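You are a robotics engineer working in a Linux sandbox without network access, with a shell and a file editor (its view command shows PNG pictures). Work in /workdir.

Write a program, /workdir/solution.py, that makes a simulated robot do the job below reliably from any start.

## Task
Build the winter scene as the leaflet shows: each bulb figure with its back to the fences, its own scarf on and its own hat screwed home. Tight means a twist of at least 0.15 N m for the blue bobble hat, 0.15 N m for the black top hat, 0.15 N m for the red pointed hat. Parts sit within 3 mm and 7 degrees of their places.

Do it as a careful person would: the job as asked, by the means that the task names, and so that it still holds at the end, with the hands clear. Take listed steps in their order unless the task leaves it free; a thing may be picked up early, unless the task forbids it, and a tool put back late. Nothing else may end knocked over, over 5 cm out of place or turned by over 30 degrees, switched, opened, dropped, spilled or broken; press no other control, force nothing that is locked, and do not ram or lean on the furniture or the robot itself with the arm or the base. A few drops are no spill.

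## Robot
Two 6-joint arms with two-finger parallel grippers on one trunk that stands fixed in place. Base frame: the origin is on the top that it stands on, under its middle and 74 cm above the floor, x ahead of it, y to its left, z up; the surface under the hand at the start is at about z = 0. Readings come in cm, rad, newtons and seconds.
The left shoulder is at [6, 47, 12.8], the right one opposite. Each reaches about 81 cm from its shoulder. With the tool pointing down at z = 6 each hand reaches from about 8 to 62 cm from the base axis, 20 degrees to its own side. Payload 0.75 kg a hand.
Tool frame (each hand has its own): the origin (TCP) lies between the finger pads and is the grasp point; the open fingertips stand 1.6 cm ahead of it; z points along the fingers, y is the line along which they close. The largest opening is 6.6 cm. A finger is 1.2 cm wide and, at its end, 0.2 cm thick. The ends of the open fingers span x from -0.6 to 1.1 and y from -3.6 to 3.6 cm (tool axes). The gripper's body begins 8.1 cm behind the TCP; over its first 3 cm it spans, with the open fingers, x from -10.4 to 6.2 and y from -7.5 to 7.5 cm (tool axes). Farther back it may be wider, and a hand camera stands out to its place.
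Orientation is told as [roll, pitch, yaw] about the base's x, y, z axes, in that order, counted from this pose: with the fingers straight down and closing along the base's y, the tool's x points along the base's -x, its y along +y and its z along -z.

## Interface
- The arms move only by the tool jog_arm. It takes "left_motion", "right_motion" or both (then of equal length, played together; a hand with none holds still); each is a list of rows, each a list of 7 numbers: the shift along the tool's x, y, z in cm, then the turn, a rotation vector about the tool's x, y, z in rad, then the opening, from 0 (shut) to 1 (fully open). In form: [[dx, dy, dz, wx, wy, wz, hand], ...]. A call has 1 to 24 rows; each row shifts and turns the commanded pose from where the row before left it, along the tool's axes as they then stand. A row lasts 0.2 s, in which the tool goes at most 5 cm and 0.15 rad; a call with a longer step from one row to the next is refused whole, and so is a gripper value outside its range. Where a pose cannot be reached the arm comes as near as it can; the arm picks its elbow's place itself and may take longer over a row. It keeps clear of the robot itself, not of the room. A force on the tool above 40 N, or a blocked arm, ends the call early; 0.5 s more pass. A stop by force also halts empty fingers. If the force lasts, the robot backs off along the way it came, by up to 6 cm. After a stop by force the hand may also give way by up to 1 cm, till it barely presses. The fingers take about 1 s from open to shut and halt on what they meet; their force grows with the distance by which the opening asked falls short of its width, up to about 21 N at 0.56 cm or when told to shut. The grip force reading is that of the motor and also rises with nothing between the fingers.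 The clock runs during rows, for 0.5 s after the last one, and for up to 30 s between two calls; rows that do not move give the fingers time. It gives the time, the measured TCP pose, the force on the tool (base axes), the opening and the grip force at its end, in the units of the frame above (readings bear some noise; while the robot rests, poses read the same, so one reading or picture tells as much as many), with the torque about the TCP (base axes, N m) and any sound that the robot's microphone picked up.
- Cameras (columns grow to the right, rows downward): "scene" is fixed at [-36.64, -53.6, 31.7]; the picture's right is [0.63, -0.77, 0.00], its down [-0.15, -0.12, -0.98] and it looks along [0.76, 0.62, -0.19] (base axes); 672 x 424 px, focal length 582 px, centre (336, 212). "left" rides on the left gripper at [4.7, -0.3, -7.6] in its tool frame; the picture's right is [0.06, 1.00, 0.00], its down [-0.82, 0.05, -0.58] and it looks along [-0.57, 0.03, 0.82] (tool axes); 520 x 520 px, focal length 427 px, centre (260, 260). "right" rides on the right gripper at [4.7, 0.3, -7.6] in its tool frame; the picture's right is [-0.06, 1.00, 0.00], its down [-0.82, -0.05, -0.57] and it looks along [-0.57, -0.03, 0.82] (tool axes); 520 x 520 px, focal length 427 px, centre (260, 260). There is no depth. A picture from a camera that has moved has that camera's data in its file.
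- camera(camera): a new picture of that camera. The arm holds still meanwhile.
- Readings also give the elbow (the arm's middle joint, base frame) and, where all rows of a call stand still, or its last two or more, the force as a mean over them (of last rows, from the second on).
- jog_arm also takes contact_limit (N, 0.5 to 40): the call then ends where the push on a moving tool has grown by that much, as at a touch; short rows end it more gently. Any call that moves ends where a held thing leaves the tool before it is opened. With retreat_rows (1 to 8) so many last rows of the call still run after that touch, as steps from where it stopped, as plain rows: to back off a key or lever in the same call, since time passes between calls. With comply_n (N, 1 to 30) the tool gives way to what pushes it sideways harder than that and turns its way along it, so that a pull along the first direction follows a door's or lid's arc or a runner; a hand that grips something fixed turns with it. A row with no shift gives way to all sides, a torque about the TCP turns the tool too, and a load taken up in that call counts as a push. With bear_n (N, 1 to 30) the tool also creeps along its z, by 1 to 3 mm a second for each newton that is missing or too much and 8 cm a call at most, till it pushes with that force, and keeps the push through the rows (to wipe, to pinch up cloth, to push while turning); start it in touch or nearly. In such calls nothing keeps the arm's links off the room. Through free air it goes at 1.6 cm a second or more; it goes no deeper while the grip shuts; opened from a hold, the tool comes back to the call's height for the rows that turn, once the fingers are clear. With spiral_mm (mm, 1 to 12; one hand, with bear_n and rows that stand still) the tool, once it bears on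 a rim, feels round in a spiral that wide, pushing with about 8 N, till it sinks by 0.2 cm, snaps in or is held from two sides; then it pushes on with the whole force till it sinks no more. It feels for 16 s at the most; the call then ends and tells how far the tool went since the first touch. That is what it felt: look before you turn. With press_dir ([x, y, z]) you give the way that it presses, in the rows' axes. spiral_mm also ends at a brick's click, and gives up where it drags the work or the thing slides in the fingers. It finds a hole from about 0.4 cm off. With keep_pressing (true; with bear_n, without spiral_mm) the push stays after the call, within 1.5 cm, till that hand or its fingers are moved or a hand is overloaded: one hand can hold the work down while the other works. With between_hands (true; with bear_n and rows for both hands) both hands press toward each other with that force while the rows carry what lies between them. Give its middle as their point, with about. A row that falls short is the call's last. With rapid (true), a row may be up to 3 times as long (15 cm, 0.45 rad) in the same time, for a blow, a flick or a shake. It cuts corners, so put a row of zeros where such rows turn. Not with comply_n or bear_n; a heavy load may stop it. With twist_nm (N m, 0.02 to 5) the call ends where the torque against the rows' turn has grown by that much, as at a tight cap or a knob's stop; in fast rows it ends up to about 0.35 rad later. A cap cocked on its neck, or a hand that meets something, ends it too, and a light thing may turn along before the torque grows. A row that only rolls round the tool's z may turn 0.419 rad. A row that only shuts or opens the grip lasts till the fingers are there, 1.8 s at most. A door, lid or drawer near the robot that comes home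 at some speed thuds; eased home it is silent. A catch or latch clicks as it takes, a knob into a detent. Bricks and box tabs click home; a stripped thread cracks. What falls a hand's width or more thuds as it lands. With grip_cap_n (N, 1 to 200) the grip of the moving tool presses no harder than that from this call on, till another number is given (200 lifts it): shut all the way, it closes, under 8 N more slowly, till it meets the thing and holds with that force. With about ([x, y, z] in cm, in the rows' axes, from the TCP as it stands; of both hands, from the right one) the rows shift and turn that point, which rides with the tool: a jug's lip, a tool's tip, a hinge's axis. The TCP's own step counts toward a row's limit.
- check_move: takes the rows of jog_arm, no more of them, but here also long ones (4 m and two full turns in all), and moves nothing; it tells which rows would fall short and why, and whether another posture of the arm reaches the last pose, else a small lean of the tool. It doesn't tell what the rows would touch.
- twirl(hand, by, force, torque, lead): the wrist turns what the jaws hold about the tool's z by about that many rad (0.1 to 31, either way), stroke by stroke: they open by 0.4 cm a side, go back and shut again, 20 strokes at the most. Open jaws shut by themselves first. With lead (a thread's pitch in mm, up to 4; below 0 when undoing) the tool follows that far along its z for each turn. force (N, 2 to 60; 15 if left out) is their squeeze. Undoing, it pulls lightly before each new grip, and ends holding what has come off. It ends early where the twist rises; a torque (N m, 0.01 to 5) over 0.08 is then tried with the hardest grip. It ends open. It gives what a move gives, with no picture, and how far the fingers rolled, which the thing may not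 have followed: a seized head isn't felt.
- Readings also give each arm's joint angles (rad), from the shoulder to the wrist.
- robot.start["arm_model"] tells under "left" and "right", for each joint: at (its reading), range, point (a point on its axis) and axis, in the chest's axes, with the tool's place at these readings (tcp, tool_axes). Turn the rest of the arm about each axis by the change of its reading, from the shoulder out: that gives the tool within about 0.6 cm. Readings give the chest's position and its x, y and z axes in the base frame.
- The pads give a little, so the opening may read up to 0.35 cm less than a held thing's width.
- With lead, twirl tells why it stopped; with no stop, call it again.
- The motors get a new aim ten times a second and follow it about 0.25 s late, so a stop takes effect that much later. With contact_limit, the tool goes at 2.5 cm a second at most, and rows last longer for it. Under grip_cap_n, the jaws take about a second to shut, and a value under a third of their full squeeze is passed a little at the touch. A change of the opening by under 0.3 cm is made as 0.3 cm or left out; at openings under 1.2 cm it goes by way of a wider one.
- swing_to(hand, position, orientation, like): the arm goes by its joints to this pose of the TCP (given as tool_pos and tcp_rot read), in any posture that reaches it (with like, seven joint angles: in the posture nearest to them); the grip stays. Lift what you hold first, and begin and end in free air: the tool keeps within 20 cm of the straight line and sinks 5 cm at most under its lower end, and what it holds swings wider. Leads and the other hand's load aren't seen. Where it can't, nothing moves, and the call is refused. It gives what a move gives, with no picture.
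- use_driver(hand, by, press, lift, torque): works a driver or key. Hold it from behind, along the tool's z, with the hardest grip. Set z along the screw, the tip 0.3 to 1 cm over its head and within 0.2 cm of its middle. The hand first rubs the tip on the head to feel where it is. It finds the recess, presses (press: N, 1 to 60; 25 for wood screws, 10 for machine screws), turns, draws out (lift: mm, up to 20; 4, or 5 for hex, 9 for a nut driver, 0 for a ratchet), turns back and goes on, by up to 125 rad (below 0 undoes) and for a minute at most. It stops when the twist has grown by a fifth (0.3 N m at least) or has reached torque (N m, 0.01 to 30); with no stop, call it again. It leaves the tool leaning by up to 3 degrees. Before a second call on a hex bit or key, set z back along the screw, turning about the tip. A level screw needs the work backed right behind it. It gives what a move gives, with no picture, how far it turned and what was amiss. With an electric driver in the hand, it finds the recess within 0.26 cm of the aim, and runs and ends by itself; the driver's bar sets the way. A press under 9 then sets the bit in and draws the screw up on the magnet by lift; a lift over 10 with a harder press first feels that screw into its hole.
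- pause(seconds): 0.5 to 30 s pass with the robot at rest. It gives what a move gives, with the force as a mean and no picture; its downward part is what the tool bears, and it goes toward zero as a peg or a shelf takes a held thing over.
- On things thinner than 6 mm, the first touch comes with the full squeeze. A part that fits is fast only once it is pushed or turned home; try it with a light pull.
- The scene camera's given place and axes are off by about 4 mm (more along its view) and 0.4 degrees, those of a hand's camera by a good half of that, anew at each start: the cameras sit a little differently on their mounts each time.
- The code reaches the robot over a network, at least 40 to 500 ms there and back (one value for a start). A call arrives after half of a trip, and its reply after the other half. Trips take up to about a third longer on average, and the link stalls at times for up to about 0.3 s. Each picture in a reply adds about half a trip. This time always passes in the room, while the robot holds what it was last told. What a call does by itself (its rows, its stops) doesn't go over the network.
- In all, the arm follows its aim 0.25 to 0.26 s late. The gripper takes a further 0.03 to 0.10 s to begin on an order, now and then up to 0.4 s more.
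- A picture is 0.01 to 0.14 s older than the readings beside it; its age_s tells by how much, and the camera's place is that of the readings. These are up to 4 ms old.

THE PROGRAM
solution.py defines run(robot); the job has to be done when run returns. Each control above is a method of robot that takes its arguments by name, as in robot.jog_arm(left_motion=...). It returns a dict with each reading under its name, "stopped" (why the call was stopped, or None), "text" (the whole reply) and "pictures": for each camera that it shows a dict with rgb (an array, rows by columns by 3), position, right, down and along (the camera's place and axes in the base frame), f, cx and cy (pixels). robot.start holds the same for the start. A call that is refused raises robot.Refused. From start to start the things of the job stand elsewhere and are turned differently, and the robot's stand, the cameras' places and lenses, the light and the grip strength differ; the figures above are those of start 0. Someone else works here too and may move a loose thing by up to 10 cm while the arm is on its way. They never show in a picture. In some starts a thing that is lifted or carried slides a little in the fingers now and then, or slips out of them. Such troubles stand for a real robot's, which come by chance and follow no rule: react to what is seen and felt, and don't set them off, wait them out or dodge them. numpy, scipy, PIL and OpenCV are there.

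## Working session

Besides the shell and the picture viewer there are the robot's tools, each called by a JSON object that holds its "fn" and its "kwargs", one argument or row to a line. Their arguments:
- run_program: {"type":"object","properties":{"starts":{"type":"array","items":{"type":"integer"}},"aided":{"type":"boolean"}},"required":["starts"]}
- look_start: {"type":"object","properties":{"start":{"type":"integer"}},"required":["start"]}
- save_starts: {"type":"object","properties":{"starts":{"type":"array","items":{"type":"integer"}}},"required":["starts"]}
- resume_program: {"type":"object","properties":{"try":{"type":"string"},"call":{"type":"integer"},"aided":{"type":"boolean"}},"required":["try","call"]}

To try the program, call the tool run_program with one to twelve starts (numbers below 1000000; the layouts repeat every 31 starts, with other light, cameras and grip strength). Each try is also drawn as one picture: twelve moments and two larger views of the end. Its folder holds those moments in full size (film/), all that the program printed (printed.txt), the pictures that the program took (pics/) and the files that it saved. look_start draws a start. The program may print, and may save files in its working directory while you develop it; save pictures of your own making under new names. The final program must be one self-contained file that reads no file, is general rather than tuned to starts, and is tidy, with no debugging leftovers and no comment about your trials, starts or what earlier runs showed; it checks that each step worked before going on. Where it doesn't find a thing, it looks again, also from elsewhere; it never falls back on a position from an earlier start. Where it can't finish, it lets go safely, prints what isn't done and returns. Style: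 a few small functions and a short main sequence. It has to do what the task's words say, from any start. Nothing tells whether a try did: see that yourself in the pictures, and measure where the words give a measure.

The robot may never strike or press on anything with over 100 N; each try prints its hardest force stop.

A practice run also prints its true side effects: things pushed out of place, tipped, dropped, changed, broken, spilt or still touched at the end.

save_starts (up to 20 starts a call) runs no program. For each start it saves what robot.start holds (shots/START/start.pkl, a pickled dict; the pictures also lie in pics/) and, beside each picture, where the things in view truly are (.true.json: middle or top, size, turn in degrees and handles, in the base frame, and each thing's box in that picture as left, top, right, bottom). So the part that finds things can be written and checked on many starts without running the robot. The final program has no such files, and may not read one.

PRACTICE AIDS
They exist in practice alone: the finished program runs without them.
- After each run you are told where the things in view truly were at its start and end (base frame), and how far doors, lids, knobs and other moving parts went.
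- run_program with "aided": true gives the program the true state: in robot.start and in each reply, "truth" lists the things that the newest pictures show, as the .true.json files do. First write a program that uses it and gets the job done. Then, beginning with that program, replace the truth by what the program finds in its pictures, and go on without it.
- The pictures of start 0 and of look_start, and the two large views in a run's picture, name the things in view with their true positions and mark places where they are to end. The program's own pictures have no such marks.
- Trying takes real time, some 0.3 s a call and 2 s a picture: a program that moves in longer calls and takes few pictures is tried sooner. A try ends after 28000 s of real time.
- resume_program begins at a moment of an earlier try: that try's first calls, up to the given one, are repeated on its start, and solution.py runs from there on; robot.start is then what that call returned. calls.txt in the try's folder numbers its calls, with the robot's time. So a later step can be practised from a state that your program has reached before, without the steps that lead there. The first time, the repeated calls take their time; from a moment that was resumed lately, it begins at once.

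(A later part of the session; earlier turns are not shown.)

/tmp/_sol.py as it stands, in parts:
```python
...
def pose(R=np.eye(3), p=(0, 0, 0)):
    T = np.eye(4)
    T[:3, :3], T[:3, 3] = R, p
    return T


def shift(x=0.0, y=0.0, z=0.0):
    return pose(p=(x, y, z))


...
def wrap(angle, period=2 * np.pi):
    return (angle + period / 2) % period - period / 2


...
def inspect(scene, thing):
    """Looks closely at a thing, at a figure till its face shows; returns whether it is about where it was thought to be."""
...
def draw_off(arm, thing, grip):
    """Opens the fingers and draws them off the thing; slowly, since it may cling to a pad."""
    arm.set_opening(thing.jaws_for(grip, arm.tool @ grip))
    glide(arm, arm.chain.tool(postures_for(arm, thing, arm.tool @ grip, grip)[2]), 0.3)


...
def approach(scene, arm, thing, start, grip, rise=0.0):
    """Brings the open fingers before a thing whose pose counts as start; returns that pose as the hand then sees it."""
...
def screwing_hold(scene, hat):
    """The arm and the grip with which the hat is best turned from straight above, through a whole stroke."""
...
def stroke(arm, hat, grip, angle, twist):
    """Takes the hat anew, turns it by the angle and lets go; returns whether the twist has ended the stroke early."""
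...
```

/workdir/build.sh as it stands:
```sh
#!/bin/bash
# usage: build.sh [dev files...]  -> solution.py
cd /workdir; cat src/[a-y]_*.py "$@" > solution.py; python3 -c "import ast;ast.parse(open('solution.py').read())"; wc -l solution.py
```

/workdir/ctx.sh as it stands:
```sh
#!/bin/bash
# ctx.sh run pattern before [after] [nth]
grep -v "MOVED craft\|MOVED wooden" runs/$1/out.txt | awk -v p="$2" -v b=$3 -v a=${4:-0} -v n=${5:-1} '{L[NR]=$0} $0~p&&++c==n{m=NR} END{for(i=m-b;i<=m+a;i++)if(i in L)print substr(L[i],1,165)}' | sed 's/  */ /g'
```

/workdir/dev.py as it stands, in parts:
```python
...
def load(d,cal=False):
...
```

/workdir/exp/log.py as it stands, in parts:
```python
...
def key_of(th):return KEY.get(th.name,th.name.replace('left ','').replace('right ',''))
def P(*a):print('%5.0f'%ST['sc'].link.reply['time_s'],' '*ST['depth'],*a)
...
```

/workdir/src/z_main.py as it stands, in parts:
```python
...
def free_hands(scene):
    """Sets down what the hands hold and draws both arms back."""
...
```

```bash
cd /workdir; for k in scarf tree fence hat; do echo $k; grep -h "final.*$k" runs/09[035]*/out.txt runs/082*/out.txt | sed 's/.*tilt \([0-9]*\).*/\1/' | sort -n | uniq -c | tr '\n' ' '; echo; done; ./ctx.sh 095_start223 "MOVED snowman" 40 3 | cut -c1-190 | grep -v sinktrace; echo; ./ctx.sh 095_start227 "left the tool" 12 14 | cut -c1-190
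```

```text
scarf
     20 0      49 1      31 2      28 3      15 4       1 177 
tree
     96 0 
fence
     96 0 
hat
    142 0       1 107       1 109 
 1531 stroke right lead [-0.04 -0. -0.01] sag 0.00 moved [-0.02 -0.01 -0.01] bend 1.24 False
 1536 turned 0.29 of 0.42 -> 12.5 right True ['! w3.31 tq-0.11', '! w3.33 tq-0.08']
 1541 == top hat 3 cpu134 real1065 mem417 call683
 1549 near [123, 124] m1.00(l0.43 s0.68 n127) Terr[-0.08 0.12 0.06] tilt 0/0 | d[-0.13 0.03 0.06] t0.8 y6.2
 1549 == pointed hat 1 cpu135 real1068 mem417 call688
 1562 near [125, 126] m1.10(l0.42 s0.69 n174) Terr[0.21 0.17 0.11] tilt 119/119 
 1562 plan right p100 @[0. 0. 1.7] [ 39. -12. 2.]
 1577 last 127 m0.59(l0.31 s0.66 n63) [ 0.04 -0.03 -0. ] Terr[0.25 0.14 0.11] tilt 119/119
 1584 grasp right 3.42 [-0.01 0. -0.03]
 1586 set_down
 1610 load [128, 129, 130] s0.65 n144 d[0.02 0.04 0.17] t1.6 y0.0 Tmm[-2.4 1.2 1. ] tilt 109/108
 1620 home d[ 0.06 -0.01 -0.02] t0.5 y0.3 [-1.2 -1.4 8.9] 3.42
 1626 == pointed hat 2 cpu138 real1099 mem417 call722
 1634 near [131, 132] m1.22(l0.47 s0.75 n201) Terr[0.08 0.15 0.04] tilt 109/109 
 1637 plan right p70 @[0. 0. 1.7] in
 1646 last 134 m0.60(l0.30 s0.60 n73) [ 0.07 -0.02 -0.03] Terr[0.15 0.14 0.01] tilt 109/109
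 1653 grasp right 3.42 [ 0.04 0. -0.25]
 1678 base s0.70 n96 d[ 0.04 -0.02 0. ] t0.3 y0.0
 1678 load [136, 137, 138] s0.54 n142 d[ 0.08 -0.03 -0.26] t1.9 y-0.0 Tmm[ 0.1 0.1 -1.4] tilt 2/2
 1692 lineup 14s d[0.04 0.07 0.01] t0.7 y0.3
 1706 home d[-0.04 0.09 -0.2 ] t0.9 y-0.1 [-0.8 -0.8 6.6] 3.42
 1706 roll -0.28 room 4.1
 1716 == pointed hat 3 cpu143 real1139 mem417 call770
 1726 near [139, 140] m1.15(l0.46 s0.69 n167) Terr[ 0.07 0.05 -0.06] tilt 0/0 | d[ 0.13 0.05 -0.03] t0.3 y3.9
 1742 last 141 m0.71(l0.32 s0.68 n86) [-0.01 -0.03 -0.02] Terr[-0.01 0.15 -0.04] tilt 0/0
 1760 stroke right lead [-0.14 0.1 -0.79] sag 0.39 moved [-0.02 0.16 -0.15] bend 0.56 True
 1769 edge 2 [ 0.14 -0.23 -0.35] 0.6 -> [ 0.02 -0.13 -0.13] 0.5 lead [ 0.22 -0.16 0.13]
 1780 stroke right lead [ 0.2 -0.14 -0. ] sag 0.39 moved [0. 0.14 0.35] bend 0.56 True
 1796 stroke right lead [ 0.16 -0.13 -0.19] sag 0.39 moved [-0.04 0.09 0.01] bend 0.57 True
 1813 stroke right lead [ 0.1 -0.11 -0.81] sag 0.39 moved [-0.08 0.06 -0.46] bend 0.58 True
 1822 edge 1 [-0.07 0.02 0.46] 0.2 -> [-0.05 0.07 0.08] 0.2 lead [ 0.01 -0.09 -0.64]
 1832 stroke right lead [ 0.09 -0.05 -0.8 ] sag 0.39 moved [-0.06 0.13 -0.17] bend 0.58 True
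 1847 stroke right lead [ 0.05 -0.21 -0.75] sag 0.39 moved [-0.04 -0.04 -0.12] bend 0.57 True
 1861 stroke right lead [ 0.09 -0.11 -0.71] sag 0.39 moved [-0.07 -0.19 -0.02] bend 0.59 False
 1866 turned 1.08 of 1.92 -> 12.5 right True [' w3.33 tq0.10', '! w3.33 tq-0.04']
 1876 stroke right lead [-0.01 0.01 -0.01] sag -0.00 moved [-0. -0.04 -0.07] bend 0.60 False
 1881 turned 0.19 of 0.42 -> 12.7 right True ['! w3.33 tq-0.04', '! w3.45 tq-0.01']
 1887 == pointed hat 4 cpu144 real1214 mem417 call840
 1891 !!MOVED pale blue plaque [33.2, -4.4, 0.9] 17.0 0 -> [33.1, -4.8, 0.9] 16.0 0
 1891 !!MOVED snowman bulb [34.1, -7.1, 6.5] 15.0 0 -> [33.9, -7.5, 6.5] 14.0 0
 1891 !!MOVED elf bulb [42.7, -4.4, 6.5] 17.0 0 -> [42.6, -5.0, 6.5] 14.0 0
 1891 !!MOVED purple scarf ring [42.8, -4.4, 7.4] -152.0 3 -> [42.6, -4.9, 7.4] -156.0 3
 1891 !!MOVED black top hat [34.1, -7.1, 11.8] 21.0 0 -> [33.9, -7.5, 11.8] 20.0 0

 1488 near [124, 125] m0.98(l0.29 s0.73 n140) Terr[-0.01 0.07 0.01] tilt 0/0 | d[-0.01 -0.02 0.06] t0.4 y0.6
 1488 == pointed hat 1 cpu122 real1008 mem417 call667
 1499 near [126, 127] m1.15(l0.47 s0.67 n178) Terr[0.08 0.16 0.04] tilt 118/118 
 1499 plan right p80 @[0. 0. 1.7] in
 1507 last 128 m0.88(l0.34 s0.70 n116) [ 0.11 -0.05 -0.02] Terr[0.19 0.11 0.02] tilt 118/118
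 1513 grasp right 3.46 [-0.06 0. -0.08]
 1537 base s0.63 n91 d[-0.03 0.01 -0.04] t0.1 y-0.0
 1537 load [130, 131, 132] s0.55 n159 d[-0.14 -0.11 -0.16] t1.4 y-0.0 Tmm[0.9 0.3 0.4] tilt 2/2
 1545 lineup 8s d[ 0.05 0.04 -0. ] t0.4 y0.4
 1550 sinktrace True hat bend 1.42 -0.08,-0.01,-0.19 -0.11,-0.01,-0.24 -0.12,-0.00,-0.58 -0.10,-0.01,-0.74
 1559 home d[ 0.07 -0.01 -0.01] t1.1 y0.1 [-2.1 -1.4 7.2] 3.46
 1559 roll 0.28 room 4.7
 1562 !! stopped in row 5 (right hand): the held thing left the tool; [] [(array([ 0.65, 0.72, 1.43, 1.62, 1.3 , -1.92]), array([37., 2., 12.]), array([-2.6,
 1568 == pointed hat 2 cpu125 real1042 mem417 call711
 1577 near [133, 134] m1.22(l0.48 s0.73 n188) Terr[ 0.01 0.02 -0.16] tilt 0/0 | d[-0.03 0.02 -0.01] t0.5 y3.5
 1589 last 135 m0.81(l0.36 s0.76 n90) [-0.01 0.01 -0. ] Terr[-0.01 0.07 -0.16] tilt 0/0
 1606 stroke left lead [ 0.14 0.13 -0.59] sag 0.27 moved [ 0.28 0.21 -0.08] bend 0.84 True
 1614 edge 1 [ 0.11 -0.44 -0.42] 0.9 -> [ 0.18 -0.22 -0.02] 0.4 lead [-0.22 -0.32 -0.38]
 1623 stroke left lead [-0.18 -0.13 -0.42] sag 0.28 moved [-0.19 -0.09 -0.07] bend 0.82 True
 1640 stroke left lead [-0.03 -0.06 -0.49] sag 0.28 moved [-0.09 -0.02 -0.02] bend 0.82 True
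 1655 stroke left lead [-0.1 0.05 -0.63] sag 0.28 moved [-0.29 0. -0.09] bend 0.82 True
 1672 stroke left lead [ 0.06 0.05 -0.56] sag 0.28 moved [-0.03 0.08 0.08] bend 0.82 True
 1689 stroke left lead [ 0.08 -0.04 -0.7 ] sag 0.28 moved [ 0.03 0.02 -0.09] bend 0.83 True
 1697 edge 1 [-0.07 0.13 0.5 ] 0.8 -> [0.07 0.26 0.49] 0.8 lead [-0.07 0.23 -1.41]
 1704 stroke left lead [-0.15 0.06 -1.31] sag 0.28 moved [-0.16 0.03 -0.05] bend 0.85 False
 1708 turned 0.81 of 1.92 -> 12.3 left True [' w3.37 tq0.12', '! w3.37 tq-0.11']
 1713 edge 2 [-0.03 0.09 0.63] 0.7 -> [0.1 0.01 0.16] 0.6 lead [-0.27 0.04 -0.78]
```

```bash
cd /workdir; ls exp; grep -l -i "tight\|twist" exp/* old/* 2>/dev/null | head; for s in 223 227 228; do grep -m1 "== left fence" runs/095_start$s/out.txt; grep "turned" runs/095_start$s/out.txt; done; python3 - <<'E'
import pickle
f=open('/workdir/runs/095_start228/log.pkl','rb')
r=None
while True:
    try:x=pickle.load(f)
    except EOFError:break
    if x['truth'] and any('hat' in t['name'] and 'board' not in t['name'] for t in x['truth']):r=x
print([t for t in r['truth'] if 'hat' in t['name']][:2])
E
```

```text
aim.py
base0.py
base1.py
c1.py
c2.py
corner.py
dbg.py
drop.py
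e1.py
e2.py
e3.py
e4.py
e5.py
emod.py
f1.py
f2.py
f3.py
f4.py
h.py
log.py
m.py
m1.py
m2.py
m3.py
m4.py
mend.py
o1.py
o2.py
o3.py
o4.py
o5.py
o6.py
p1.py
p2.py
peek.py
pfit.py
pk.py
q1.py
q2.py
r.py
r1.py
rect.py
release.py
sight.pkl
t1.py
t2.py
t3.py
t4.py
t5.py
t6.py
t_close.py
t_fr.py
exp/log.py
exp/t6.py
old/solution_1745.py
 1895  == left fence 1 cpu145 real1220 mem417 call845
 1244   turned 0.90 of 1.92 -> 12.3 right True [' w3.33 tq0.12', '! w3.34 tq-0.10']
 1263   turned 0.39 of 0.42 -> 12.7 right True ['! w3.34 tq-0.10', '! w3.33 tq0.06']
 1518   turned 0.74 of 1.92 -> 12.2 right True [' w3.33 tq0.12', '! w3.31 tq-0.11']
 1536   turned 0.29 of 0.42 -> 12.5 right True ['! w3.31 tq-0.11', '! w3.33 tq-0.08']
 1866   turned 1.08 of 1.92 -> 12.5 right True [' w3.33 tq0.10', '! w3.33 tq-0.04']
 1881   turned 0.19 of 0.42 -> 12.7 right True ['! w3.33 tq-0.04', '! w3.45 tq-0.01']
 1744  == left fence 1 cpu127 real1112 mem417 call784
 1190   turned 0.89 of 1.92 -> 12.4 left True [' w3.33 tq0.11', '! w3.33 tq-0.08']
 1205   turned 0.22 of 0.42 -> 12.6 left True ['! w3.33 tq-0.08', '! w3.46 tq0.01']
 1460   turned 1.21 of 1.92 -> 12.6 left True [' w3.37 tq0.15', '! w3.37 tq-0.09']
 1474   turned 0.24 of 0.42 -> 12.9 left True ['! w3.37 tq-0.09', '! w3.33 tq0.02']
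 1708   turned 0.81 of 1.92 -> 12.3 left True [' w3.37 tq0.12', '! w3.37 tq-0.11']
 1727   turned 0.22 of 0.42 -> 12.5 left True ['! w3.37 tq-0.11', '! w3.33 tq0.11']
 1621  == left fence 1 cpu139 real1122 mem417 call807
 1053   turned 0.82 of 1.92 -> 12.3 left True [' w3.37 tq0.13', '! w3.37 tq-0.06']
 1070   turned 0.40 of 0.42 -> 12.7 left False ['! w3.37 tq-0.06', ' w3.37 tq0.33']
 1086   turned 0.40 of 0.42 -> 13.1 left False [' w3.37 tq0.33', ' w3.37 tq0.35']
 1096   turned 0.03 of 0.42 -> 13.1 left True [' w3.37 tq0.35', '! w3.50 tq-0.07']
 1334   turned 0.79 of 1.92 -> 12.2 left True [' w3.33 tq0.07', '! w3.37 tq-0.07']
 1349   turned 0.35 of 0.42 -> 12.6 left True ['! w3.37 tq-0.07', '! w3.33 tq0.07']
 1564   turned 0.87 of 1.92 -> 12.3 left True [' w3.33 tq0.11', '! w3.37 tq-0.02']
 1581   turned 0.40 of 0.42 -> 12.7 left False ['! w3.37 tq-0.02', ' w3.33 tq0.30']
 1598   turned 0.40 of 0.42 -> 13.1 left False [' w3.33 tq0.30', ' w3.33 tq0.28']
 1608   turned 0.02 of 0.42 -> 13.1 left True [' w3.33 tq0.28', '! w3.50 tq-0.03']
[{'name': 'blue bobble hat', 'centre': [19.2, 13.3, 12.4], 'size': [4.3, 4.1, 4.6], 'yaw': 70.0, 'tilt': 0, 'foot_top_z': [10.1, 14.7]}, {'name': 'black top hat', 'centre': [27.5, 9.8, 11.8], 'size': [4.3, 4.1, 3.4], 'yaw': -168.0, 'tilt': 0, 'foot_top_z': [10.1, 13.5]}]
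```

```bash
cd /workdir; cat > exp/tight.py <<'E'

_verdict=verdict
def verdict(sc):
    _verdict(sc)
    def ang(h):
        inspect(sc,h);T=ST['truth']
        g=lambda th:next(L[-1]['yaw'] for k,L in T.items() if key_of(th) in k and 'hat board' not in k)
        return g(h)-g(h.base)
    for h in sc.steps[2]:
        try:
            if not h.done:continue
            a=ang(h);arm,grip=screwing_hold(sc,h);approach(sc,arm,h,shift(*h.pose[:3,3]),grip)
            r=stroke(arm,h,grip,0.42,0.15);draw_off(arm,h,grip);b=ang(h)
            P('TIGHTCHECK',h.name,arm.side,r,'further deg',wrap(a-b,360))
        except Exception as e:P('TIGHTCHECK failed',h.name,repr(e))
    free_hands(sc)
E
./build.sh src/z_main.py exp/log.py exp/tight.py
```

```text
2586 solution.py
```

{"fn": "run_program", "kwargs": {
  "starts": [231,232,233,234,235,236,237,238,239,240,241,242],
  "aided": true
}}

```text
start 231: the program ran to its end; ended at 2821 s after 1268 calls; force stops 0; side effects: none; picture: runs/096_start231/film.png
truly, at the start (base frame, cm): pale blue plaque middle [25.5, 17.3, 0.9], turned -179.0 degrees; penguin bulb middle [56.7, 47.9, 2.6], turned 72.0 degrees; yellow scarf ring middle [26.0, -25.3, 2.0], turned 90.0 degrees; snowman bulb middle [38.5, 34.9, 6.6], turned 0.0 degrees; red scarf ring middle [26.0, -9.7, 2.0], turned 90.0 degrees; elf bulb middle [57.0, 53.6, 2.6], turned 86.0 degrees; purple scarf ring middle [26.0, -17.5, 2.0], turned 90.0 degrees; wooden fir tree middle [35.6, 49.4, 5.7], turned 86.0 degrees; craft stick fence middle [22.6, 48.5, 4.0], turned -90.0 degrees; wooden fir tree middle [29.5, 34.5, 5.7], turned 90.0 degrees; craft stick fence middle [22.5, 36.5, 4.0], turned -90.0 degrees; blue bobble hat middle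 [42.9, -11.3, 3.1], turned 164.0 degrees; black top hat middle [45.9, -26.0, 2.3], turned 117.0 degrees; red pointed hat middle [33.9, -9.4, 2.2], turned -160.0 degrees; hat board middle [32.0, -17.5, 0.8], turned -90.0 degrees; figure board middle [31.5, 42.5, 1.2], turned -90.0 degrees
truly, at the end (base frame, cm): pale blue plaque middle [25.5, 17.2, 0.9], turned -179.0 degrees; penguin bulb middle [34.5, 20.1, 6.5], turned 178.0 degrees; yellow scarf ring middle [34.5, 20.1, 7.4], turned 76.0 degrees; snowman bulb middle [25.5, 20.0, 6.5], turned 178.0 degrees; red scarf ring middle [25.5, 20.1, 7.4], turned -49.0 degrees; elf bulb middle [16.5, 19.9, 6.5], turned 178.0 degrees; purple scarf ring middle [16.5, 19.9, 7.4], turned 14.0 degrees; wooden fir tree middle [38.1, 13.3, 5.6], turned -72.0 degrees; craft stick fence middle [20.9, 12.1, 3.9], turned -180.0 degrees; wooden fir tree middle [13.0, 13.1, 5.6], turned -168.0 degrees; craft stick fence middle [30.3, 12.3, 3.9], turned 1.0 degrees; blue bobble hat middle [34.5, 20.1, 12.4], turned 156.0 degrees; black top hat middle [25.5, 20.0, 11.8], turned -149.0 degrees; red pointed hat middle [16.5, 19.9, 13.2], turned -1.0 degrees; yellow t-shirt middle [38.2, -41.9, 3.1], its own corners (two of the hem, then the upper outer ends) [[39.3, -45.1, 0.9], [40.0, -42.5, 0.1], [46.8, -36.1, 0.1], [28.2, -44.6, 0.2]], the middle of its top edge [36.5, -37.5, 0.2], 21% lying open; figure board middle [31.6, 42.5, 1.2], turned -91.0 degrees

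start 232: the program ran to its end; ended at 2252 s after 1104 calls; force stops 0; side effects: none; picture: runs/096_start232/film.png
truly, at the start (base frame, cm): pale blue plaque middle [33.9, 8.9, 0.9], turned -7.0 degrees; penguin bulb middle [44.0, 37.5, 6.6], turned -90.0 degrees; yellow scarf ring middle [31.6, -30.1, 2.0], turned 92.0 degrees; snowman bulb middle [44.0, 30.0, 6.6], turned 0.0 degrees; red scarf ring middle [31.1, -14.5, 2.0], turned 92.0 degrees; elf bulb middle [44.0, 45.0, 6.6], turned -90.0 degrees; purple scarf ring middle [31.3, -22.3, 2.0], turned 92.0 degrees; craft stick fence middle [28.0, 43.5, 4.0], turned -90.0 degrees; wooden fir tree middle [33.0, 28.7, 5.7], turned -113.0 degrees; craft stick fence middle [28.0, 31.5, 4.0], turned -90.0 degrees; black top hat middle [43.1, -33.0, 2.5], turned 149.0 degrees; red pointed hat middle [37.3, -17.2, 2.2], turned -123.0 degrees; hat board middle [37.3, -22.2, 0.8], turned -88.0 degrees; figure board middle [37.0, 37.5, 1.2], turned -90.0 degrees; winter scene leaflet middle [63.1, 10.1, 13.3], turned -91.0 degrees; yellow t-shirt middle [43.2, -46.9, 3.1], its own corners (two of the hem, then the upper outer ends) [[44.3, -50.1, 0.9], [45.0, -47.5, 0.1], [51.8, -41.1, 0.1], [33.2, -49.6, 0.2]], the middle of its top edge [41.5, -42.5, 0.2], 21% lying open
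truly, at the end (base frame, cm): pale blue plaque middle [33.8, 9.0, 0.9], turned -7.0 degrees; penguin bulb middle [24.6, 7.3, 6.5], turned -9.0 degrees; yellow scarf ring middle [24.6, 7.4, 7.4], turned 57.0 degrees; snowman bulb middle [33.5, 6.3, 6.5], turned -9.0 degrees; red scarf ring middle [33.5, 6.3, 7.4], turned 69.0 degrees; elf bulb middle [42.5, 5.2, 6.5], turned -9.0 degrees; purple scarf ring middle [42.4, 5.2, 7.4], turned 61.0 degrees; wooden fir tree middle [46.7, 11.5, 5.6], turned -91.0 degrees; craft stick fence middle [29.8, 14.6, 3.9], turned 173.0 degrees; wooden fir tree middle [21.9, 14.5, 5.6], turned -88.0 degrees; craft stick fence middle [39.1, 13.5, 3.9], turned 173.0 degrees; blue bobble hat middle [24.6, 7.3, 12.4], turned 47.0 degrees; black top hat middle [33.5, 6.3, 11.8], turned 12.0 degrees; red pointed hat middle [42.5, 5.2, 13.2], turned -173.0 degrees; yellow t-shirt middle [43.2, -46.9, 3.1], its own corners (two of the hem, then the upper outer ends) [[44.3, -50.1, 0.9], [45.0, -47.5, 0.1], [51.8, -41.1, 0.1], [33.2, -49.6, 0.2]], the middle of its top edge [41.5, -42.5, 0.2], 21% lying open; figure board middle [37.1, 37.5, 1.2], turned -90.0 degrees

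start 233: the program ran to its end; ended at 2936 s after 1289 calls; force stops 0; side effects: none; picture: runs/096_start233/film.png
truly, at the start (base frame, cm): pale blue plaque middle [29.6, -3.6, 0.9], turned -147.0 degrees; penguin bulb middle [44.3, 28.5, 6.6], turned -91.0 degrees; yellow scarf ring middle [31.4, -40.0, 2.0], turned 91.0 degrees; snowman bulb middle [44.2, 21.0, 6.6], turned -1.0 degrees; red scarf ring middle [31.2, -24.4, 2.0], turned 91.0 degrees; elf bulb middle [44.5, 36.0, 6.6], turned -91.0 degrees; purple scarf ring middle [31.3, -32.2, 2.0], turned 91.0 degrees; wooden fir tree middle [37.3, 34.9, 5.7], turned 106.0 degrees; craft stick fence middle [28.5, 34.9, 4.0], turned -91.0 degrees; wooden fir tree middle [36.9, 26.0, 5.7], turned -151.0 degrees; craft stick fence middle [28.2, 22.9, 4.0], turned -91.0 degrees; blue bobble hat middle [48.7, -31.5, 3.1], turned 156.0 degrees; black top hat middle [41.6, -36.4, 2.5], turned -163.0 degrees; red pointed hat middle [39.3, -26.4, 2.2], turned 19.0 degrees; hat board middle [37.3, -32.2, 0.8], turned -89.0 degrees; figure board middle [37.3, 28.7, 1.2], turned -91.0 degrees
truly, at the end (base frame, cm): pale blue plaque middle [31.4, -4.5, 0.9], turned -149.0 degrees; penguin bulb middle [37.6, 2.6, 6.5], turned -151.0 degrees; yellow scarf ring middle [37.6, 2.6, 7.4], turned -168.0 degrees; snowman bulb middle [29.9, -2.1, 6.5], turned -151.0 degrees; red scarf ring middle [29.9, -2.2, 7.4], turned -149.0 degrees; elf bulb middle [22.3, -6.8, 6.5], turned -151.0 degrees; purple scarf ring middle [22.3, -6.8, 7.4], turned -166.0 degrees; wooden fir tree middle [44.2, -1.4, 5.6], turned 113.0 degrees; craft stick fence middle [30.0, -11.2, 3.9], turned -149.0 degrees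; wooden fir tree middle [22.8, -14.4, 5.6], turned 98.0 degrees; craft stick fence middle [38.0, -6.3, 3.9], turned 31.0 degrees; blue bobble hat middle [37.6, 2.6, 12.4], turned 121.0 degrees; black top hat middle [29.9, -2.1, 11.8], turned 61.0 degrees; red pointed hat middle [22.3, -6.8, 13.2], turned -172.0 degrees; red tea towel middle [39.1, 53.6, 1.7], its own corners [[39.8, 44.3, 0.8], [22.1, 50.2, 0.9], [58.7, 54.6, 0.1], [38.8, 44.5, 0.1]], 37% lying open; yellow t-shirt middle [43.2, -56.9, 3.1], its own corners (two of the hem, then the upper outer ends) [[44.3, -60.1, 0.9], [45.0, -57.5, 0.1], [51.8, -51.1, 0.1], [33.2, -59.6, 0.2]], the middle of its top edge [41.5, -52.5, 0.2], 21% lying open

start 234: the program ran to its end; ended at 2735 s after 1267 calls; force stops 0; side effects: none; picture: runs/096_start234/film.png
truly, at the start (base frame, cm): pale blue plaque middle [26.6, 10.1, 0.9], turned -39.0 degrees; penguin bulb middle [44.6, 39.1, 6.6], turned -93.0 degrees; yellow scarf ring middle [31.1, -30.2, 2.0], turned 86.0 degrees; snowman bulb middle [44.3, 31.6, 6.6], turned -3.0 degrees; red scarf ring middle [32.3, -14.7, 2.0], turned 86.0 degrees; elf bulb middle [45.0, 46.6, 6.6], turned -93.0 degrees; purple scarf ring middle [31.7, -22.5, 2.0], turned 86.0 degrees; wooden fir tree middle [36.0, 47.5, 5.7], turned 87.0 degrees; craft stick fence middle [28.9, 45.8, 4.0], turned -93.0 degrees; wooden fir tree middle [35.3, 31.5, 5.7], turned 87.0 degrees; craft stick fence middle [28.4, 33.8, 4.0], turned -93.0 degrees; blue bobble hat middle [42.5, -31.3, 3.1], turned -116.0 degrees; black top hat middle [50.1, -20.9, 2.5], turned -13.0 degrees; red pointed hat middle [39.1, -10.1, 1.7], turned -23.0 degrees; hat board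 middle [37.7, -22.9, 0.8], turned -94.0 degrees; winter scene leaflet middle [63.0, 7.5, 13.3], turned -90.0 degrees
truly, at the end (base frame, cm): pale blue plaque middle [26.7, 10.1, 0.9], turned -40.0 degrees; penguin bulb middle [18.0, 13.7, 6.5], turned -41.0 degrees; yellow scarf ring middle [18.0, 13.7, 7.4], turned -68.0 degrees; snowman bulb middle [24.9, 8.0, 6.5], turned -42.0 degrees; red scarf ring middle [24.9, 8.0, 7.4], turned 86.0 degrees; elf bulb middle [31.9, 2.2, 6.5], turned -41.0 degrees; purple scarf ring middle [31.9, 2.3, 7.4], turned -65.0 degrees; wooden fir tree middle [19.6, 21.2, 5.6], turned 74.0 degrees; craft stick fence middle [26.4, 17.0, 3.9], turned 140.0 degrees; wooden fir tree middle [38.9, 5.3, 5.6], turned 145.0 degrees; craft stick fence middle [33.6, 11.0, 3.9], turned 141.0 degrees; blue bobble hat middle [18.0, 13.7, 12.4], turned 99.0 degrees; black top hat middle [24.9, 8.0, 11.8], turned -35.0 degrees; red pointed hat middle [31.9, 2.2, 13.2], turned -171.0 degrees; yellow t-shirt middle [43.2, -46.9, 3.1], its own corners (two of the hem, then the upper outer ends) [[44.3, -50.1, 0.9], [45.0, -47.5, 0.1], [51.8, -41.1, 0.1], [33.2, -49.6, 0.2]], the middle of its top edge [41.5, -42.5, 0.2], 21% lying open; figure board middle [37.5, 39.4, 1.2], turned -93.0 degrees

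start 235: the program ran to its end; ended at 2255 s after 1124 calls; force stops 0; side effects: none; picture: runs/096_start235/film.png
truly, at the start (base frame, cm): pale blue plaque middle [27.1, 7.2, 0.9], turned 85.0 degrees; penguin bulb middle [39.0, 37.5, 6.6], turned -90.0 degrees; yellow scarf ring middle [26.0, -30.3, 2.0], turned 90.0 degrees; snowman bulb middle [43.9, 28.0, 6.6], turned -3.0 degrees; red scarf ring middle [26.0, -14.7, 2.0], turned 90.0 degrees; elf bulb middle [39.0, 45.0, 6.6], turned -90.0 degrees; purple scarf ring middle [26.0, -22.5, 2.0], turned 90.0 degrees; wooden fir tree middle [30.0, 45.5, 5.7], turned 90.0 degrees; craft stick fence middle [23.0, 43.5, 4.0], turned -90.0 degrees; wooden fir tree middle [31.8, 27.4, 5.7], turned -163.0 degrees; craft stick fence middle [23.0, 31.5, 4.0], turned -90.0 degrees; blue bobble hat middle [40.1, -22.9, 3.1], turned 46.0 degrees; red pointed hat middle [46.9, -13.6, 1.4], turned 65.0 degrees; hat board middle [32.0, -22.5, 0.8], turned -90.0 degrees; winter scene leaflet middle [58.0, 7.5, 13.3], turned -90.0 degrees; figure board middle [32.0, 37.5, 1.2], turned -90.0 degrees
truly, at the end (base frame, cm): pale blue plaque middle [26.9, 7.4, 0.9], turned 86.0 degrees; penguin bulb middle [29.1, -1.8, 6.5], turned 84.0 degrees; yellow scarf ring middle [29.1, -1.8, 7.4], turned 71.0 degrees; snowman bulb middle [29.7, 7.2, 6.5], turned 84.0 degrees; red scarf ring middle [29.7, 7.2, 7.4], turned 73.0 degrees; elf bulb middle [30.3, 16.2, 6.5], turned 84.0 degrees; purple scarf ring middle [30.3, 16.2, 7.4], turned 27.0 degrees; wooden fir tree middle [22.1, -4.7, 5.6], turned 137.0 degrees; craft stick fence middle [21.6, 3.0, 3.9], turned 86.0 degrees; wooden fir tree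 middle [23.8, 20.2, 5.6], turned 35.0 degrees; craft stick fence middle [22.3, 12.4, 3.9], turned -94.0 degrees; blue bobble hat middle [29.1, -1.8, 12.4], turned 135.0 degrees; black top hat middle [29.7, 7.2, 11.8], turned 55.0 degrees; red pointed hat middle [30.3, 16.2, 13.2], turned 160.0 degrees; yellow t-shirt middle [38.2, -46.9, 3.1], its own corners (two of the hem, then the upper outer ends) [[39.3, -50.1, 0.9], [40.0, -47.5, 0.1], [46.8, -41.1, 0.1], [28.2, -49.6, 0.2]], the middle of its top edge [36.5, -42.5, 0.2], 21% lying open; figure board middle [32.0, 37.5, 1.2], turned -90.0 degrees

start 236: the program ran to its end; ended at 3304 s after 1401 calls; force stops 0; side effects: none; picture: runs/096_start236/film.png
truly, at the start (base frame, cm): pale blue plaque middle [25.8, 12.3, 0.9], turned -95.0 degrees; penguin bulb middle [44.5, 42.3, 6.6], turned -89.0 degrees; yellow scarf ring middle [31.0, -25.3, 2.0], turned 90.0 degrees; snowman bulb middle [44.6, 34.8, 6.6], turned 1.0 degrees; red scarf ring middle [31.0, -9.7, 2.0], turned 90.0 degrees; elf bulb middle [44.4, 49.8, 6.6], turned -89.0 degrees; purple scarf ring middle [31.0, -17.5, 2.0], turned 90.0 degrees; wooden fir tree middle [35.4, 50.2, 5.7], turned 91.0 degrees; craft stick fence middle [28.4, 48.1, 4.0], turned -89.0 degrees; wooden fir tree middle [35.6, 34.2, 5.7], turned 91.0 degrees; craft stick fence middle [28.6, 36.1, 4.0], turned -89.0 degrees; blue bobble hat middle [49.4, -22.3, 3.1], turned 19.0 degrees; black top hat middle [45.9, -15.1, 2.5], turned -168.0 degrees; red pointed hat middle [38.6, -16.9, 2.2], turned -171.0 degrees; hat board middle [37.0, -17.5, 0.8], turned -90.0 degrees; winter scene leaflet middle [63.0, 12.5, 13.3], turned -90.0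 degrees
truly, at the end (base frame, cm): pale blue plaque middle [25.8, 12.3, 0.9], turned -95.0 degrees; penguin bulb middle [23.9, 21.6, 6.5], turned -98.0 degrees; yellow scarf ring middle [23.9, 21.6, 7.4], turned 84.0 degrees; snowman bulb middle [23.0, 12.6, 6.5], turned -98.0 degrees; red scarf ring middle [23.0, 12.6, 7.4], turned 8.0 degrees; elf bulb middle [22.2, 3.6, 6.5], turned -98.0 degrees; purple scarf ring middle [22.1, 3.6, 7.4], turned 87.0 degrees; wooden fir tree middle [31.9, 42.6, 2.6], turned 160.0 degrees; craft stick fence middle [30.4, 7.2, 3.9], turned 85.0 degrees; craft stick fence middle [31.2, 16.5, 3.9], turned 85.0 degrees; blue bobble hat middle [23.9, 21.6, 12.4], turned -3.0 degrees; black top hat middle [23.0, 12.6, 11.8], turned 6.0 degrees; red pointed hat middle [22.2, 3.6, 13.2], turned -97.0 degrees; yellow t-shirt middle [43.2, -41.9, 3.1], its own corners (two of the hem, then the upper outer ends) [[44.3, -45.1, 0.9], [45.0, -42.5, 0.1], [51.8, -36.1, 0.1], [33.2, -44.6, 0.2]], the middle of its top edge [41.5, -37.5, 0.2], 21% lying open; figure board middle [37.4, 42.2, 1.2], turned -89.0 degrees; red tea towel middle [39.2, 68.5, 1.7], its own corners [[39.8, 59.3, 0.8], [22.1, 65.2, 0.9], [58.8, 69.6, 0.1], [38.8, 59.5, 0.1]], 37% lying open

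start 237: the program ran to its end; ended at 2544 s after 1189 calls; force stops 0; side effects: none; picture: runs/096_start237/film.png
truly, at the start (base frame, cm): pale blue plaque middle [25.8, 11.2, 0.9], turned 27.0 degrees; penguin bulb middle [44.7, 43.8, 6.6], turned -95.0 degrees; yellow scarf ring middle [31.9, -25.7, 2.0], turned 94.0 degrees; snowman bulb middle [44.1, 36.3, 6.6], turned -5.0 degrees; red scarf ring middle [30.9, -10.1, 2.0], turned 94.0 degrees; elf bulb middle [45.3, 51.3, 6.6], turned -95.0 degrees; purple scarf ring middle [31.4, -17.9, 2.0], turned 94.0 degrees; wooden fir tree middle [38.2, 54.0, 5.7], turned 142.0 degrees; wooden fir tree middle [32.2, 29.9, 4.9], turned -14.0 degrees; craft stick fence middle [28.2, 39.1, 4.0], turned -95.0 degrees; blue bobble hat middle [39.2, -20.0, 3.1], turned -76.0 degrees; black top hat middle [49.8, -25.6, 2.5], turned 58.0 degrees; red pointed hat middle [47.3, -10.1, 2.2], turned 25.0 degrees; hat board middle [37.4, -17.5, 0.8], turned -86.0 degrees; figure board middle [37.7, 44.4, 1.2], turned -95.0 degrees; winter scene leaflet middle [63.0, 12.5, 13.3], turned -90.0 degrees
truly, at the end (base frame, cm): pale blue plaque middle [27.6, 12.1, 0.9], turned 27.0 degrees; penguin bulb middle [20.8, 5.5, 6.5], turned 25.0 degrees; yellow scarf ring middle [20.9, 5.5, 7.4], turned -50.0 degrees; snowman bulb middle [28.9, 9.6, 6.5], turned 24.0 degrees; red scarf ring middle [28.9, 9.6, 7.4], turned 2.0 degrees; elf bulb middle [36.9, 13.7, 6.5], turned 25.0 degrees; purple scarf ring middle [36.9, 13.7, 7.4], turned 25.0 degrees; wooden fir tree middle [36.9, 21.3, 5.6], turned -135.0 degrees; craft stick fence middle [21.2, 14.4, 3.9], turned -153.0 degrees; wooden fir tree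 middle [14.7, 10.0, 5.6], turned 168.0 degrees; craft stick fence middle [29.5, 18.7, 3.9], turned -153.0 degrees; blue bobble hat middle [20.8, 5.5, 12.4], turned -101.0 degrees; black top hat middle [28.9, 9.6, 11.8], turned -16.0 degrees; red pointed hat middle [36.9, 13.7, 13.2], turned -179.0 degrees; yellow t-shirt middle [43.2, -41.9, 3.1], its own corners (two of the hem, then the upper outer ends) [[44.3, -45.1, 0.9], [45.0, -42.5, 0.1], [51.8, -36.1, 0.1], [33.2, -44.6, 0.2]], the middle of its top edge [41.5, -37.5, 0.2], 21% lying open; figure board middle [37.7, 44.4, 1.2], turned -95.0 degrees

start 238: the program ran to its end; ended at 2694 s after 1114 calls; force stops 0; side effects: none; picture: runs/096_start238/film.png
truly, at the start (base frame, cm): pale blue plaque middle [26.7, 11.1, 0.9], turned 164.0 degrees; penguin bulb middle [39.0, 42.5, 6.6], turned -90.0 degrees; yellow scarf ring middle [27.4, -24.7, 2.0], turned 93.0 degrees; snowman bulb middle [39.0, 35.0, 6.6], turned 0.0 degrees; red scarf ring middle [26.6, -9.1, 2.0], turned 93.0 degrees; elf bulb middle [39.0, 50.0, 6.6], turned -90.0 degrees; purple scarf ring middle [27.0, -16.9, 2.0], turned 93.0 degrees; wooden fir tree middle [31.6, 46.9, 5.7], turned 59.0 degrees; craft stick fence middle [23.0, 48.5, 4.0], turned -90.0 degrees; wooden fir tree middle [30.0, 34.5, 5.7], turned 90.0 degrees; craft stick fence middle [23.0, 36.5, 4.0], turned -90.0 degrees; blue bobble hat middle [35.4, -18.1, 3.1], turned 152.0 degrees; black top hat middle [44.9, -23.2, 2.5], turned -48.0 degrees; red pointed hat middle [39.9, -6.1, 2.2], turned 10.0 degrees; hat board middle [33.0, -16.6, 0.8], turned -87.0 degrees; figure board middle [32.0, 42.5, 1.2], turned -90.0 degrees
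truly, at the end (base frame, cm): pale blue plaque middle [26.7, 11.2, 0.9], turned 163.0 degrees; penguin bulb middle [36.1, 11.3, 6.5], turned 161.0 degrees; yellow scarf ring middle [36.1, 11.3, 7.4], turned 92.0 degrees; snowman bulb middle [27.5, 13.9, 6.5], turned 161.0 degrees; red scarf ring middle [27.5, 13.9, 7.4], turned -26.0 degrees; elf bulb middle [18.9, 16.5, 6.5], turned 161.0 degrees; purple scarf ring middle [18.9, 16.5, 7.4], turned 56.0 degrees; wooden fir tree middle [37.4, 3.8, 5.6], turned -121.0 degrees; craft stick fence middle [29.7, 5.1, 3.9], turned 163.0 degrees; wooden fir tree middle [13.6, 10.9, 5.6], turned 164.0 degrees; craft stick fence middle [20.7, 7.7, 3.9], turned -17.0 degrees; blue bobble hat middle [36.1, 11.3, 12.4], turned 134.0 degrees; black top hat middle [27.5, 13.9, 11.8], turned -124.0 degrees; red pointed hat middle [18.9, 16.5, 13.2], turned 179.0 degrees; yellow t-shirt middle [38.2, -41.9, 3.1], its own corners (two of the hem, then the upper outer ends) [[39.3, -45.1, 0.9], [40.0, -42.5, 0.1], [46.8, -36.1, 0.1], [28.2, -44.6, 0.2]], the middle of its top edge [36.5, -37.5, 0.2], 21% lying open; figure board middle [31.9, 42.5, 1.2], turned -90.0 degrees

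start 239: the program ran to its end; ended at 2464 s after 1237 calls; force stops 0; side effects: none; picture: runs/096_start239/film.png
truly, at the start (base frame, cm): pale blue plaque middle [26.6, 6.9, 0.9], turned -36.0 degrees; penguin bulb middle [49.4, 38.6, 6.6], turned 157.0 degrees; yellow scarf ring middle [31.0, -30.3, 2.0], turned 90.0 degrees; snowman bulb middle [46.8, 15.6, 2.6], turned -162.0 degrees; red scarf ring middle [31.0, -14.7, 2.0], turned 90.0 degrees; elf bulb middle [40.3, 49.0, 6.6], turned 100.0 degrees; purple scarf ring middle [31.0, -22.5, 2.0], turned 90.0 degrees; wooden fir tree middle [37.2, 37.0, 5.7], turned -85.0 degrees; craft stick fence middle [28.5, 45.6, 4.0], turned -91.0 degrees; wooden fir tree middle [35.4, 31.5, 5.7], turned 89.0 degrees; craft stick fence middle [28.4, 33.6, 4.0], turned -91.0 degrees; blue bobble hat middle [48.1, -16.0, 3.1], turned 76.0 degrees; black top hat middle [48.7, -30.2, 2.5], turned -46.0 degrees; red pointed hat middle [38.5, -14.1, 2.2], turned -167.0 degrees; hat board middle [37.0, -22.5, 0.8], turned -90.0 degrees; winter scene leaflet middle [63.0, 7.5, 13.3], turned -90.0 degrees
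truly, at the end (base frame, cm): pale blue plaque middle [28.7, 7.8, 0.9], turned -36.0 degrees; penguin bulb middle [19.8, 10.8, 6.5], turned -38.0 degrees; yellow scarf ring middle [19.8, 10.7, 7.4], turned -84.0 degrees; snowman bulb middle [27.1, 5.5, 6.5], turned -38.0 degrees; red scarf ring middle [27.1, 5.5, 7.4], turned 84.0 degrees; elf bulb middle [34.4, 0.3, 6.5], turned -38.0 degrees; purple scarf ring middle [34.4, 0.3, 7.4], turned 112.0 degrees; wooden fir tree middle [20.9, 18.3, 5.6], turned -113.0 degrees; craft stick fence middle [27.9, 14.6, 3.9], turned 145.0 degrees; wooden fir tree middle [41.3, 3.8, 5.6], turned -119.0 degrees; craft stick fence middle [35.5, 9.1, 3.9], turned 144.0 degrees; blue bobble hat middle [19.8, 10.8, 12.4], turned 106.0 degrees; black top hat middle [27.1, 5.5, 11.8], turned -54.0 degrees; red pointed hat middle [34.4, 0.3, 13.2], turned -140.0 degrees; yellow t-shirt middle [43.2, -46.9, 3.1], its own corners (two of the hem, then the upper outer ends) [[44.3, -50.1, 0.9], [45.0, -47.5, 0.1], [51.8, -41.1, 0.1], [33.2, -49.6, 0.2]], the middle of its top edge [41.5, -42.5, 0.2], 21% lying open; figure board middle [37.4, 39.5, 1.2], turned -90.0 degrees

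start 240: the program ran to its end; ended at 2906 s after 1222 calls; force stops 0; side effects: none; picture: runs/096_start240/film.png
truly, at the start (base frame, cm): pale blue plaque middle [33.8, -1.6, 0.9], turned -72.0 degrees; penguin bulb middle [45.0, 29.5, 6.6], turned -88.0 degrees; yellow scarf ring middle [31.8, -40.3, 2.0], turned 90.0 degrees; snowman bulb middle [45.2, 22.0, 6.6], turned 2.0 degrees; red scarf ring middle [31.9, -24.7, 2.0], turned 90.0 degrees; elf bulb middle [62.1, 36.0, 2.6], turned 39.0 degrees; purple scarf ring middle [31.9, -32.5, 2.0], turned 90.0 degrees; wooden fir tree middle [35.7, 37.2, 5.7], turned 92.0 degrees; wooden fir tree middle [36.2, 21.2, 5.7], turned 92.0 degrees; craft stick fence middle [29.1, 23.0, 4.0], turned -88.0 degrees; blue bobble hat middle [40.0, -38.6, 3.1], turned -23.0 degrees; black top hat middle [46.9, -39.7, 2.5], turned -100.0 degrees; red pointed hat middle [46.5, -26.3, 2.2], turned -122.0 degrees; figure board middle [38.0, 29.3, 1.2], turned -88.0 degrees; winter scene leaflet middle [63.0, -2.5, 13.3], turned -90.0 degrees; hat board middle [37.9, -32.5, 0.8], turned -90.0 degrees
truly, at the end (base frame, cm): pale blue plaque middle [33.8, -1.6, 0.9], turned -72.0 degrees; penguin bulb middle [28.3, 6.1, 6.5], turned -74.0 degrees; yellow scarf ring middle [28.3, 6.1, 7.4], turned -125.0 degrees; snowman bulb middle [31.1, -2.4, 6.5], turned -74.0 degrees; red scarf ring middle [31.1, -2.4, 7.4], turned -94.0 degrees; elf bulb middle [33.9, -11.0, 6.5], turned -74.0 degrees; purple scarf ring middle [34.0, -11.0, 7.4], turned -54.0 degrees; wooden fir tree middle [35.7, 37.2, 5.7], turned 92.0 degrees; craft stick fence middle [34.4, 44.4, 1.3], turned -172.0 degrees; wooden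 fir tree middle [36.1, 21.2, 5.7], turned 92.0 degrees; craft stick fence middle [40.0, -4.5, 3.9], turned -71.0 degrees; blue bobble hat middle [28.3, 6.1, 12.4], turned -69.0 degrees; black top hat middle [31.1, -2.4, 11.8], turned 180.0 degrees; red pointed hat middle [33.9, -11.0, 13.2], turned -165.0 degrees; red tea towel middle [39.2, 53.6, 1.6], its own corners [[39.9, 44.4, 0.8], [22.1, 50.2, 0.9], [58.8, 54.6, 0.1], [38.9, 44.5, 0.1]], 36% lying open; yellow t-shirt middle [43.2, -56.9, 3.1], its own corners (two of the hem, then the upper outer ends) [[44.3, -60.1, 0.9], [45.0, -57.5, 0.1], [51.8, -51.1, 0.1], [33.2, -59.6, 0.2]], the middle of its top edge [41.5, -52.5, 0.2], 21% lying open

start 241: the program ran to its end; ended at 2658 s after 1223 calls; force stops 0; side effects: none; picture: runs/096_start241/film.png
truly, at the start (base frame, cm): pale blue plaque middle [28.3, 4.7, 0.9], turned -168.0 degrees; penguin bulb middle [44.0, 37.5, 6.6], turned -90.0 degrees; yellow scarf ring middle [31.9, -31.4, 2.0], turned 95.0 degrees; snowman bulb middle [44.0, 30.0, 6.6], turned 0.0 degrees; red scarf ring middle [30.6, -15.8, 2.0], turned 95.0 degrees; elf bulb middle [44.1, 45.0, 6.6], turned -90.0 degrees; purple scarf ring middle [31.3, -23.6, 2.0], turned 95.0 degrees; wooden fir tree middle [39.9, 44.5, 2.6], turned -123.0 degrees; craft stick fence middle [28.0, 43.5, 4.0], turned -90.0 degrees; wooden fir tree middle [36.6, 34.2, 5.7], turned 68.0 degrees; craft stick fence middle [28.0, 31.5, 4.0], turned -90.0 degrees; blue bobble hat middle [39.6, -22.3, 3.1], turned -10.0 degrees; black top hat middle [38.6, -29.5, 2.5], turned 86.0 degrees; red pointed hat middle [46.8, -16.8, 2.2], turned -34.0 degrees; hat board middle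 [37.2, -23.1, 0.8], turned -85.0 degrees; figure board middle [37.0, 37.5, 1.2], turned -90.0 degrees
truly, at the end (base frame, cm): pale blue plaque middle [31.2, 5.8, 0.9], turned -167.0 degrees; penguin bulb middle [39.4, 10.6, 6.5], turned -169.0 degrees; yellow scarf ring middle [39.3, 10.5, 7.4], turned 90.0 degrees; snowman bulb middle [30.6, 8.5, 6.5], turned -169.0 degrees; red scarf ring middle [30.6, 8.5, 7.4], turned 85.0 degrees; elf bulb middle [21.8, 6.5, 6.5], turned -169.0 degrees; purple scarf ring middle [21.9, 6.5, 7.4], turned -59.0 degrees; wooden fir tree middle [20.0, -0.9, 5.6], turned -39.0 degrees; craft stick fence middle [37.0, 1.9, 3.9], turned 13.0 degrees; wooden fir tree middle [44.4, 4.7, 5.6], turned -22.0 degrees; craft stick fence middle [27.9, -0.2, 3.9], turned 13.0 degrees; blue bobble hat middle [39.4, 10.6, 12.4], turned 141.0 degrees; black top hat middle [30.6, 8.5, 11.8], turned -113.0 degrees; red pointed hat middle [21.8, 6.5, 13.2], turned -167.0 degrees; yellow t-shirt middle [43.2, -46.9, 3.1], its own corners (two of the hem, then the upper outer ends) [[44.3, -50.1, 0.9], [45.0, -47.5, 0.1], [51.8, -41.1, 0.1], [33.2, -49.6, 0.2]], the middle of its top edge [41.5, -42.5, 0.2], 21% lying open; figure board middle [36.9, 37.6, 1.2], turned -90.0 degrees

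start 242: the program ran to its end; ended at 2625 s after 1110 calls; force stops 0; side effects: none; picture: runs/096_start242/film.png
truly, at the start (base frame, cm): pale blue plaque middle [32.0, 8.0, 0.9], turned 163.0 degrees; penguin bulb middle [44.3, 37.4, 6.6], turned -94.0 degrees; yellow scarf ring middle [31.0, -30.3, 2.0], turned 90.0 degrees; snowman bulb middle [43.9, 29.9, 6.6], turned -4.0 degrees; red scarf ring middle [31.0, -14.7, 2.0], turned 90.0 degrees; elf bulb middle [44.8, 44.9, 6.6], turned -94.0 degrees; purple scarf ring middle [31.0, -22.5, 2.0], turned 90.0 degrees; wooden fir tree middle [37.5, 43.2, 5.7], turned 73.0 degrees; craft stick fence middle [28.7, 44.4, 4.0], turned -94.0 degrees; wooden fir tree middle [32.7, 27.5, 5.7], turned -115.0 degrees; craft stick fence middle [28.0, 32.4, 4.0], turned -94.0 degrees; blue bobble hat middle [48.7, -30.6, 3.1], turned -66.0 degrees; black top hat middle [39.8, -31.5, 2.5], turned -37.0 degrees; red pointed hat middle [47.7, -19.9, 2.2], turned -94.0 degrees; hat board middle [37.0, -22.5, 0.8], turned -90.0 degrees; figure board middle [37.4, 37.9, 1.2], turned -94.0 degrees
truly, at the end (base frame, cm): pale blue plaque middle [32.1, 8.0, 0.9], turned 163.0 degrees; penguin bulb middle [41.5, 8.0, 6.5], turned 160.0 degrees; yellow scarf ring middle [41.5, 8.0, 7.4], turned 74.0 degrees; snowman bulb middle [32.9, 10.7, 6.5], turned 161.0 degrees; red scarf ring middle [32.9, 10.7, 7.4], turned 82.0 degrees; elf bulb middle [24.3, 13.4, 6.5], turned 160.0 degrees; purple scarf ring middle [24.3, 13.3, 7.4], turned 84.0 degrees; wooden fir tree middle [42.8, 0.5, 5.6], turned -18.0 degrees; craft stick fence middle [26.1, 4.6, 3.9], turned -18.0 degrees; wooden fir tree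 middle [19.0, 7.9, 5.6], turned 140.0 degrees; craft stick fence middle [35.1, 1.8, 3.9], turned -17.0 degrees; blue bobble hat middle [41.5, 8.0, 12.4], turned -142.0 degrees; black top hat middle [32.9, 10.7, 11.8], turned 106.0 degrees; red pointed hat middle [24.3, 13.4, 13.2], turned 164.0 degrees; yellow t-shirt middle [43.2, -46.9, 3.0], its own corners (two of the hem, then the upper outer ends) [[44.3, -50.1, 0.9], [45.0, -47.5, 0.1], [51.8, -41.1, 0.1], [33.2, -49.6, 0.2]], the middle of its top edge [41.5, -42.5, 0.2], 21% lying open; figure board middle [37.4, 37.8, 1.2], turned -93.0 degrees
```

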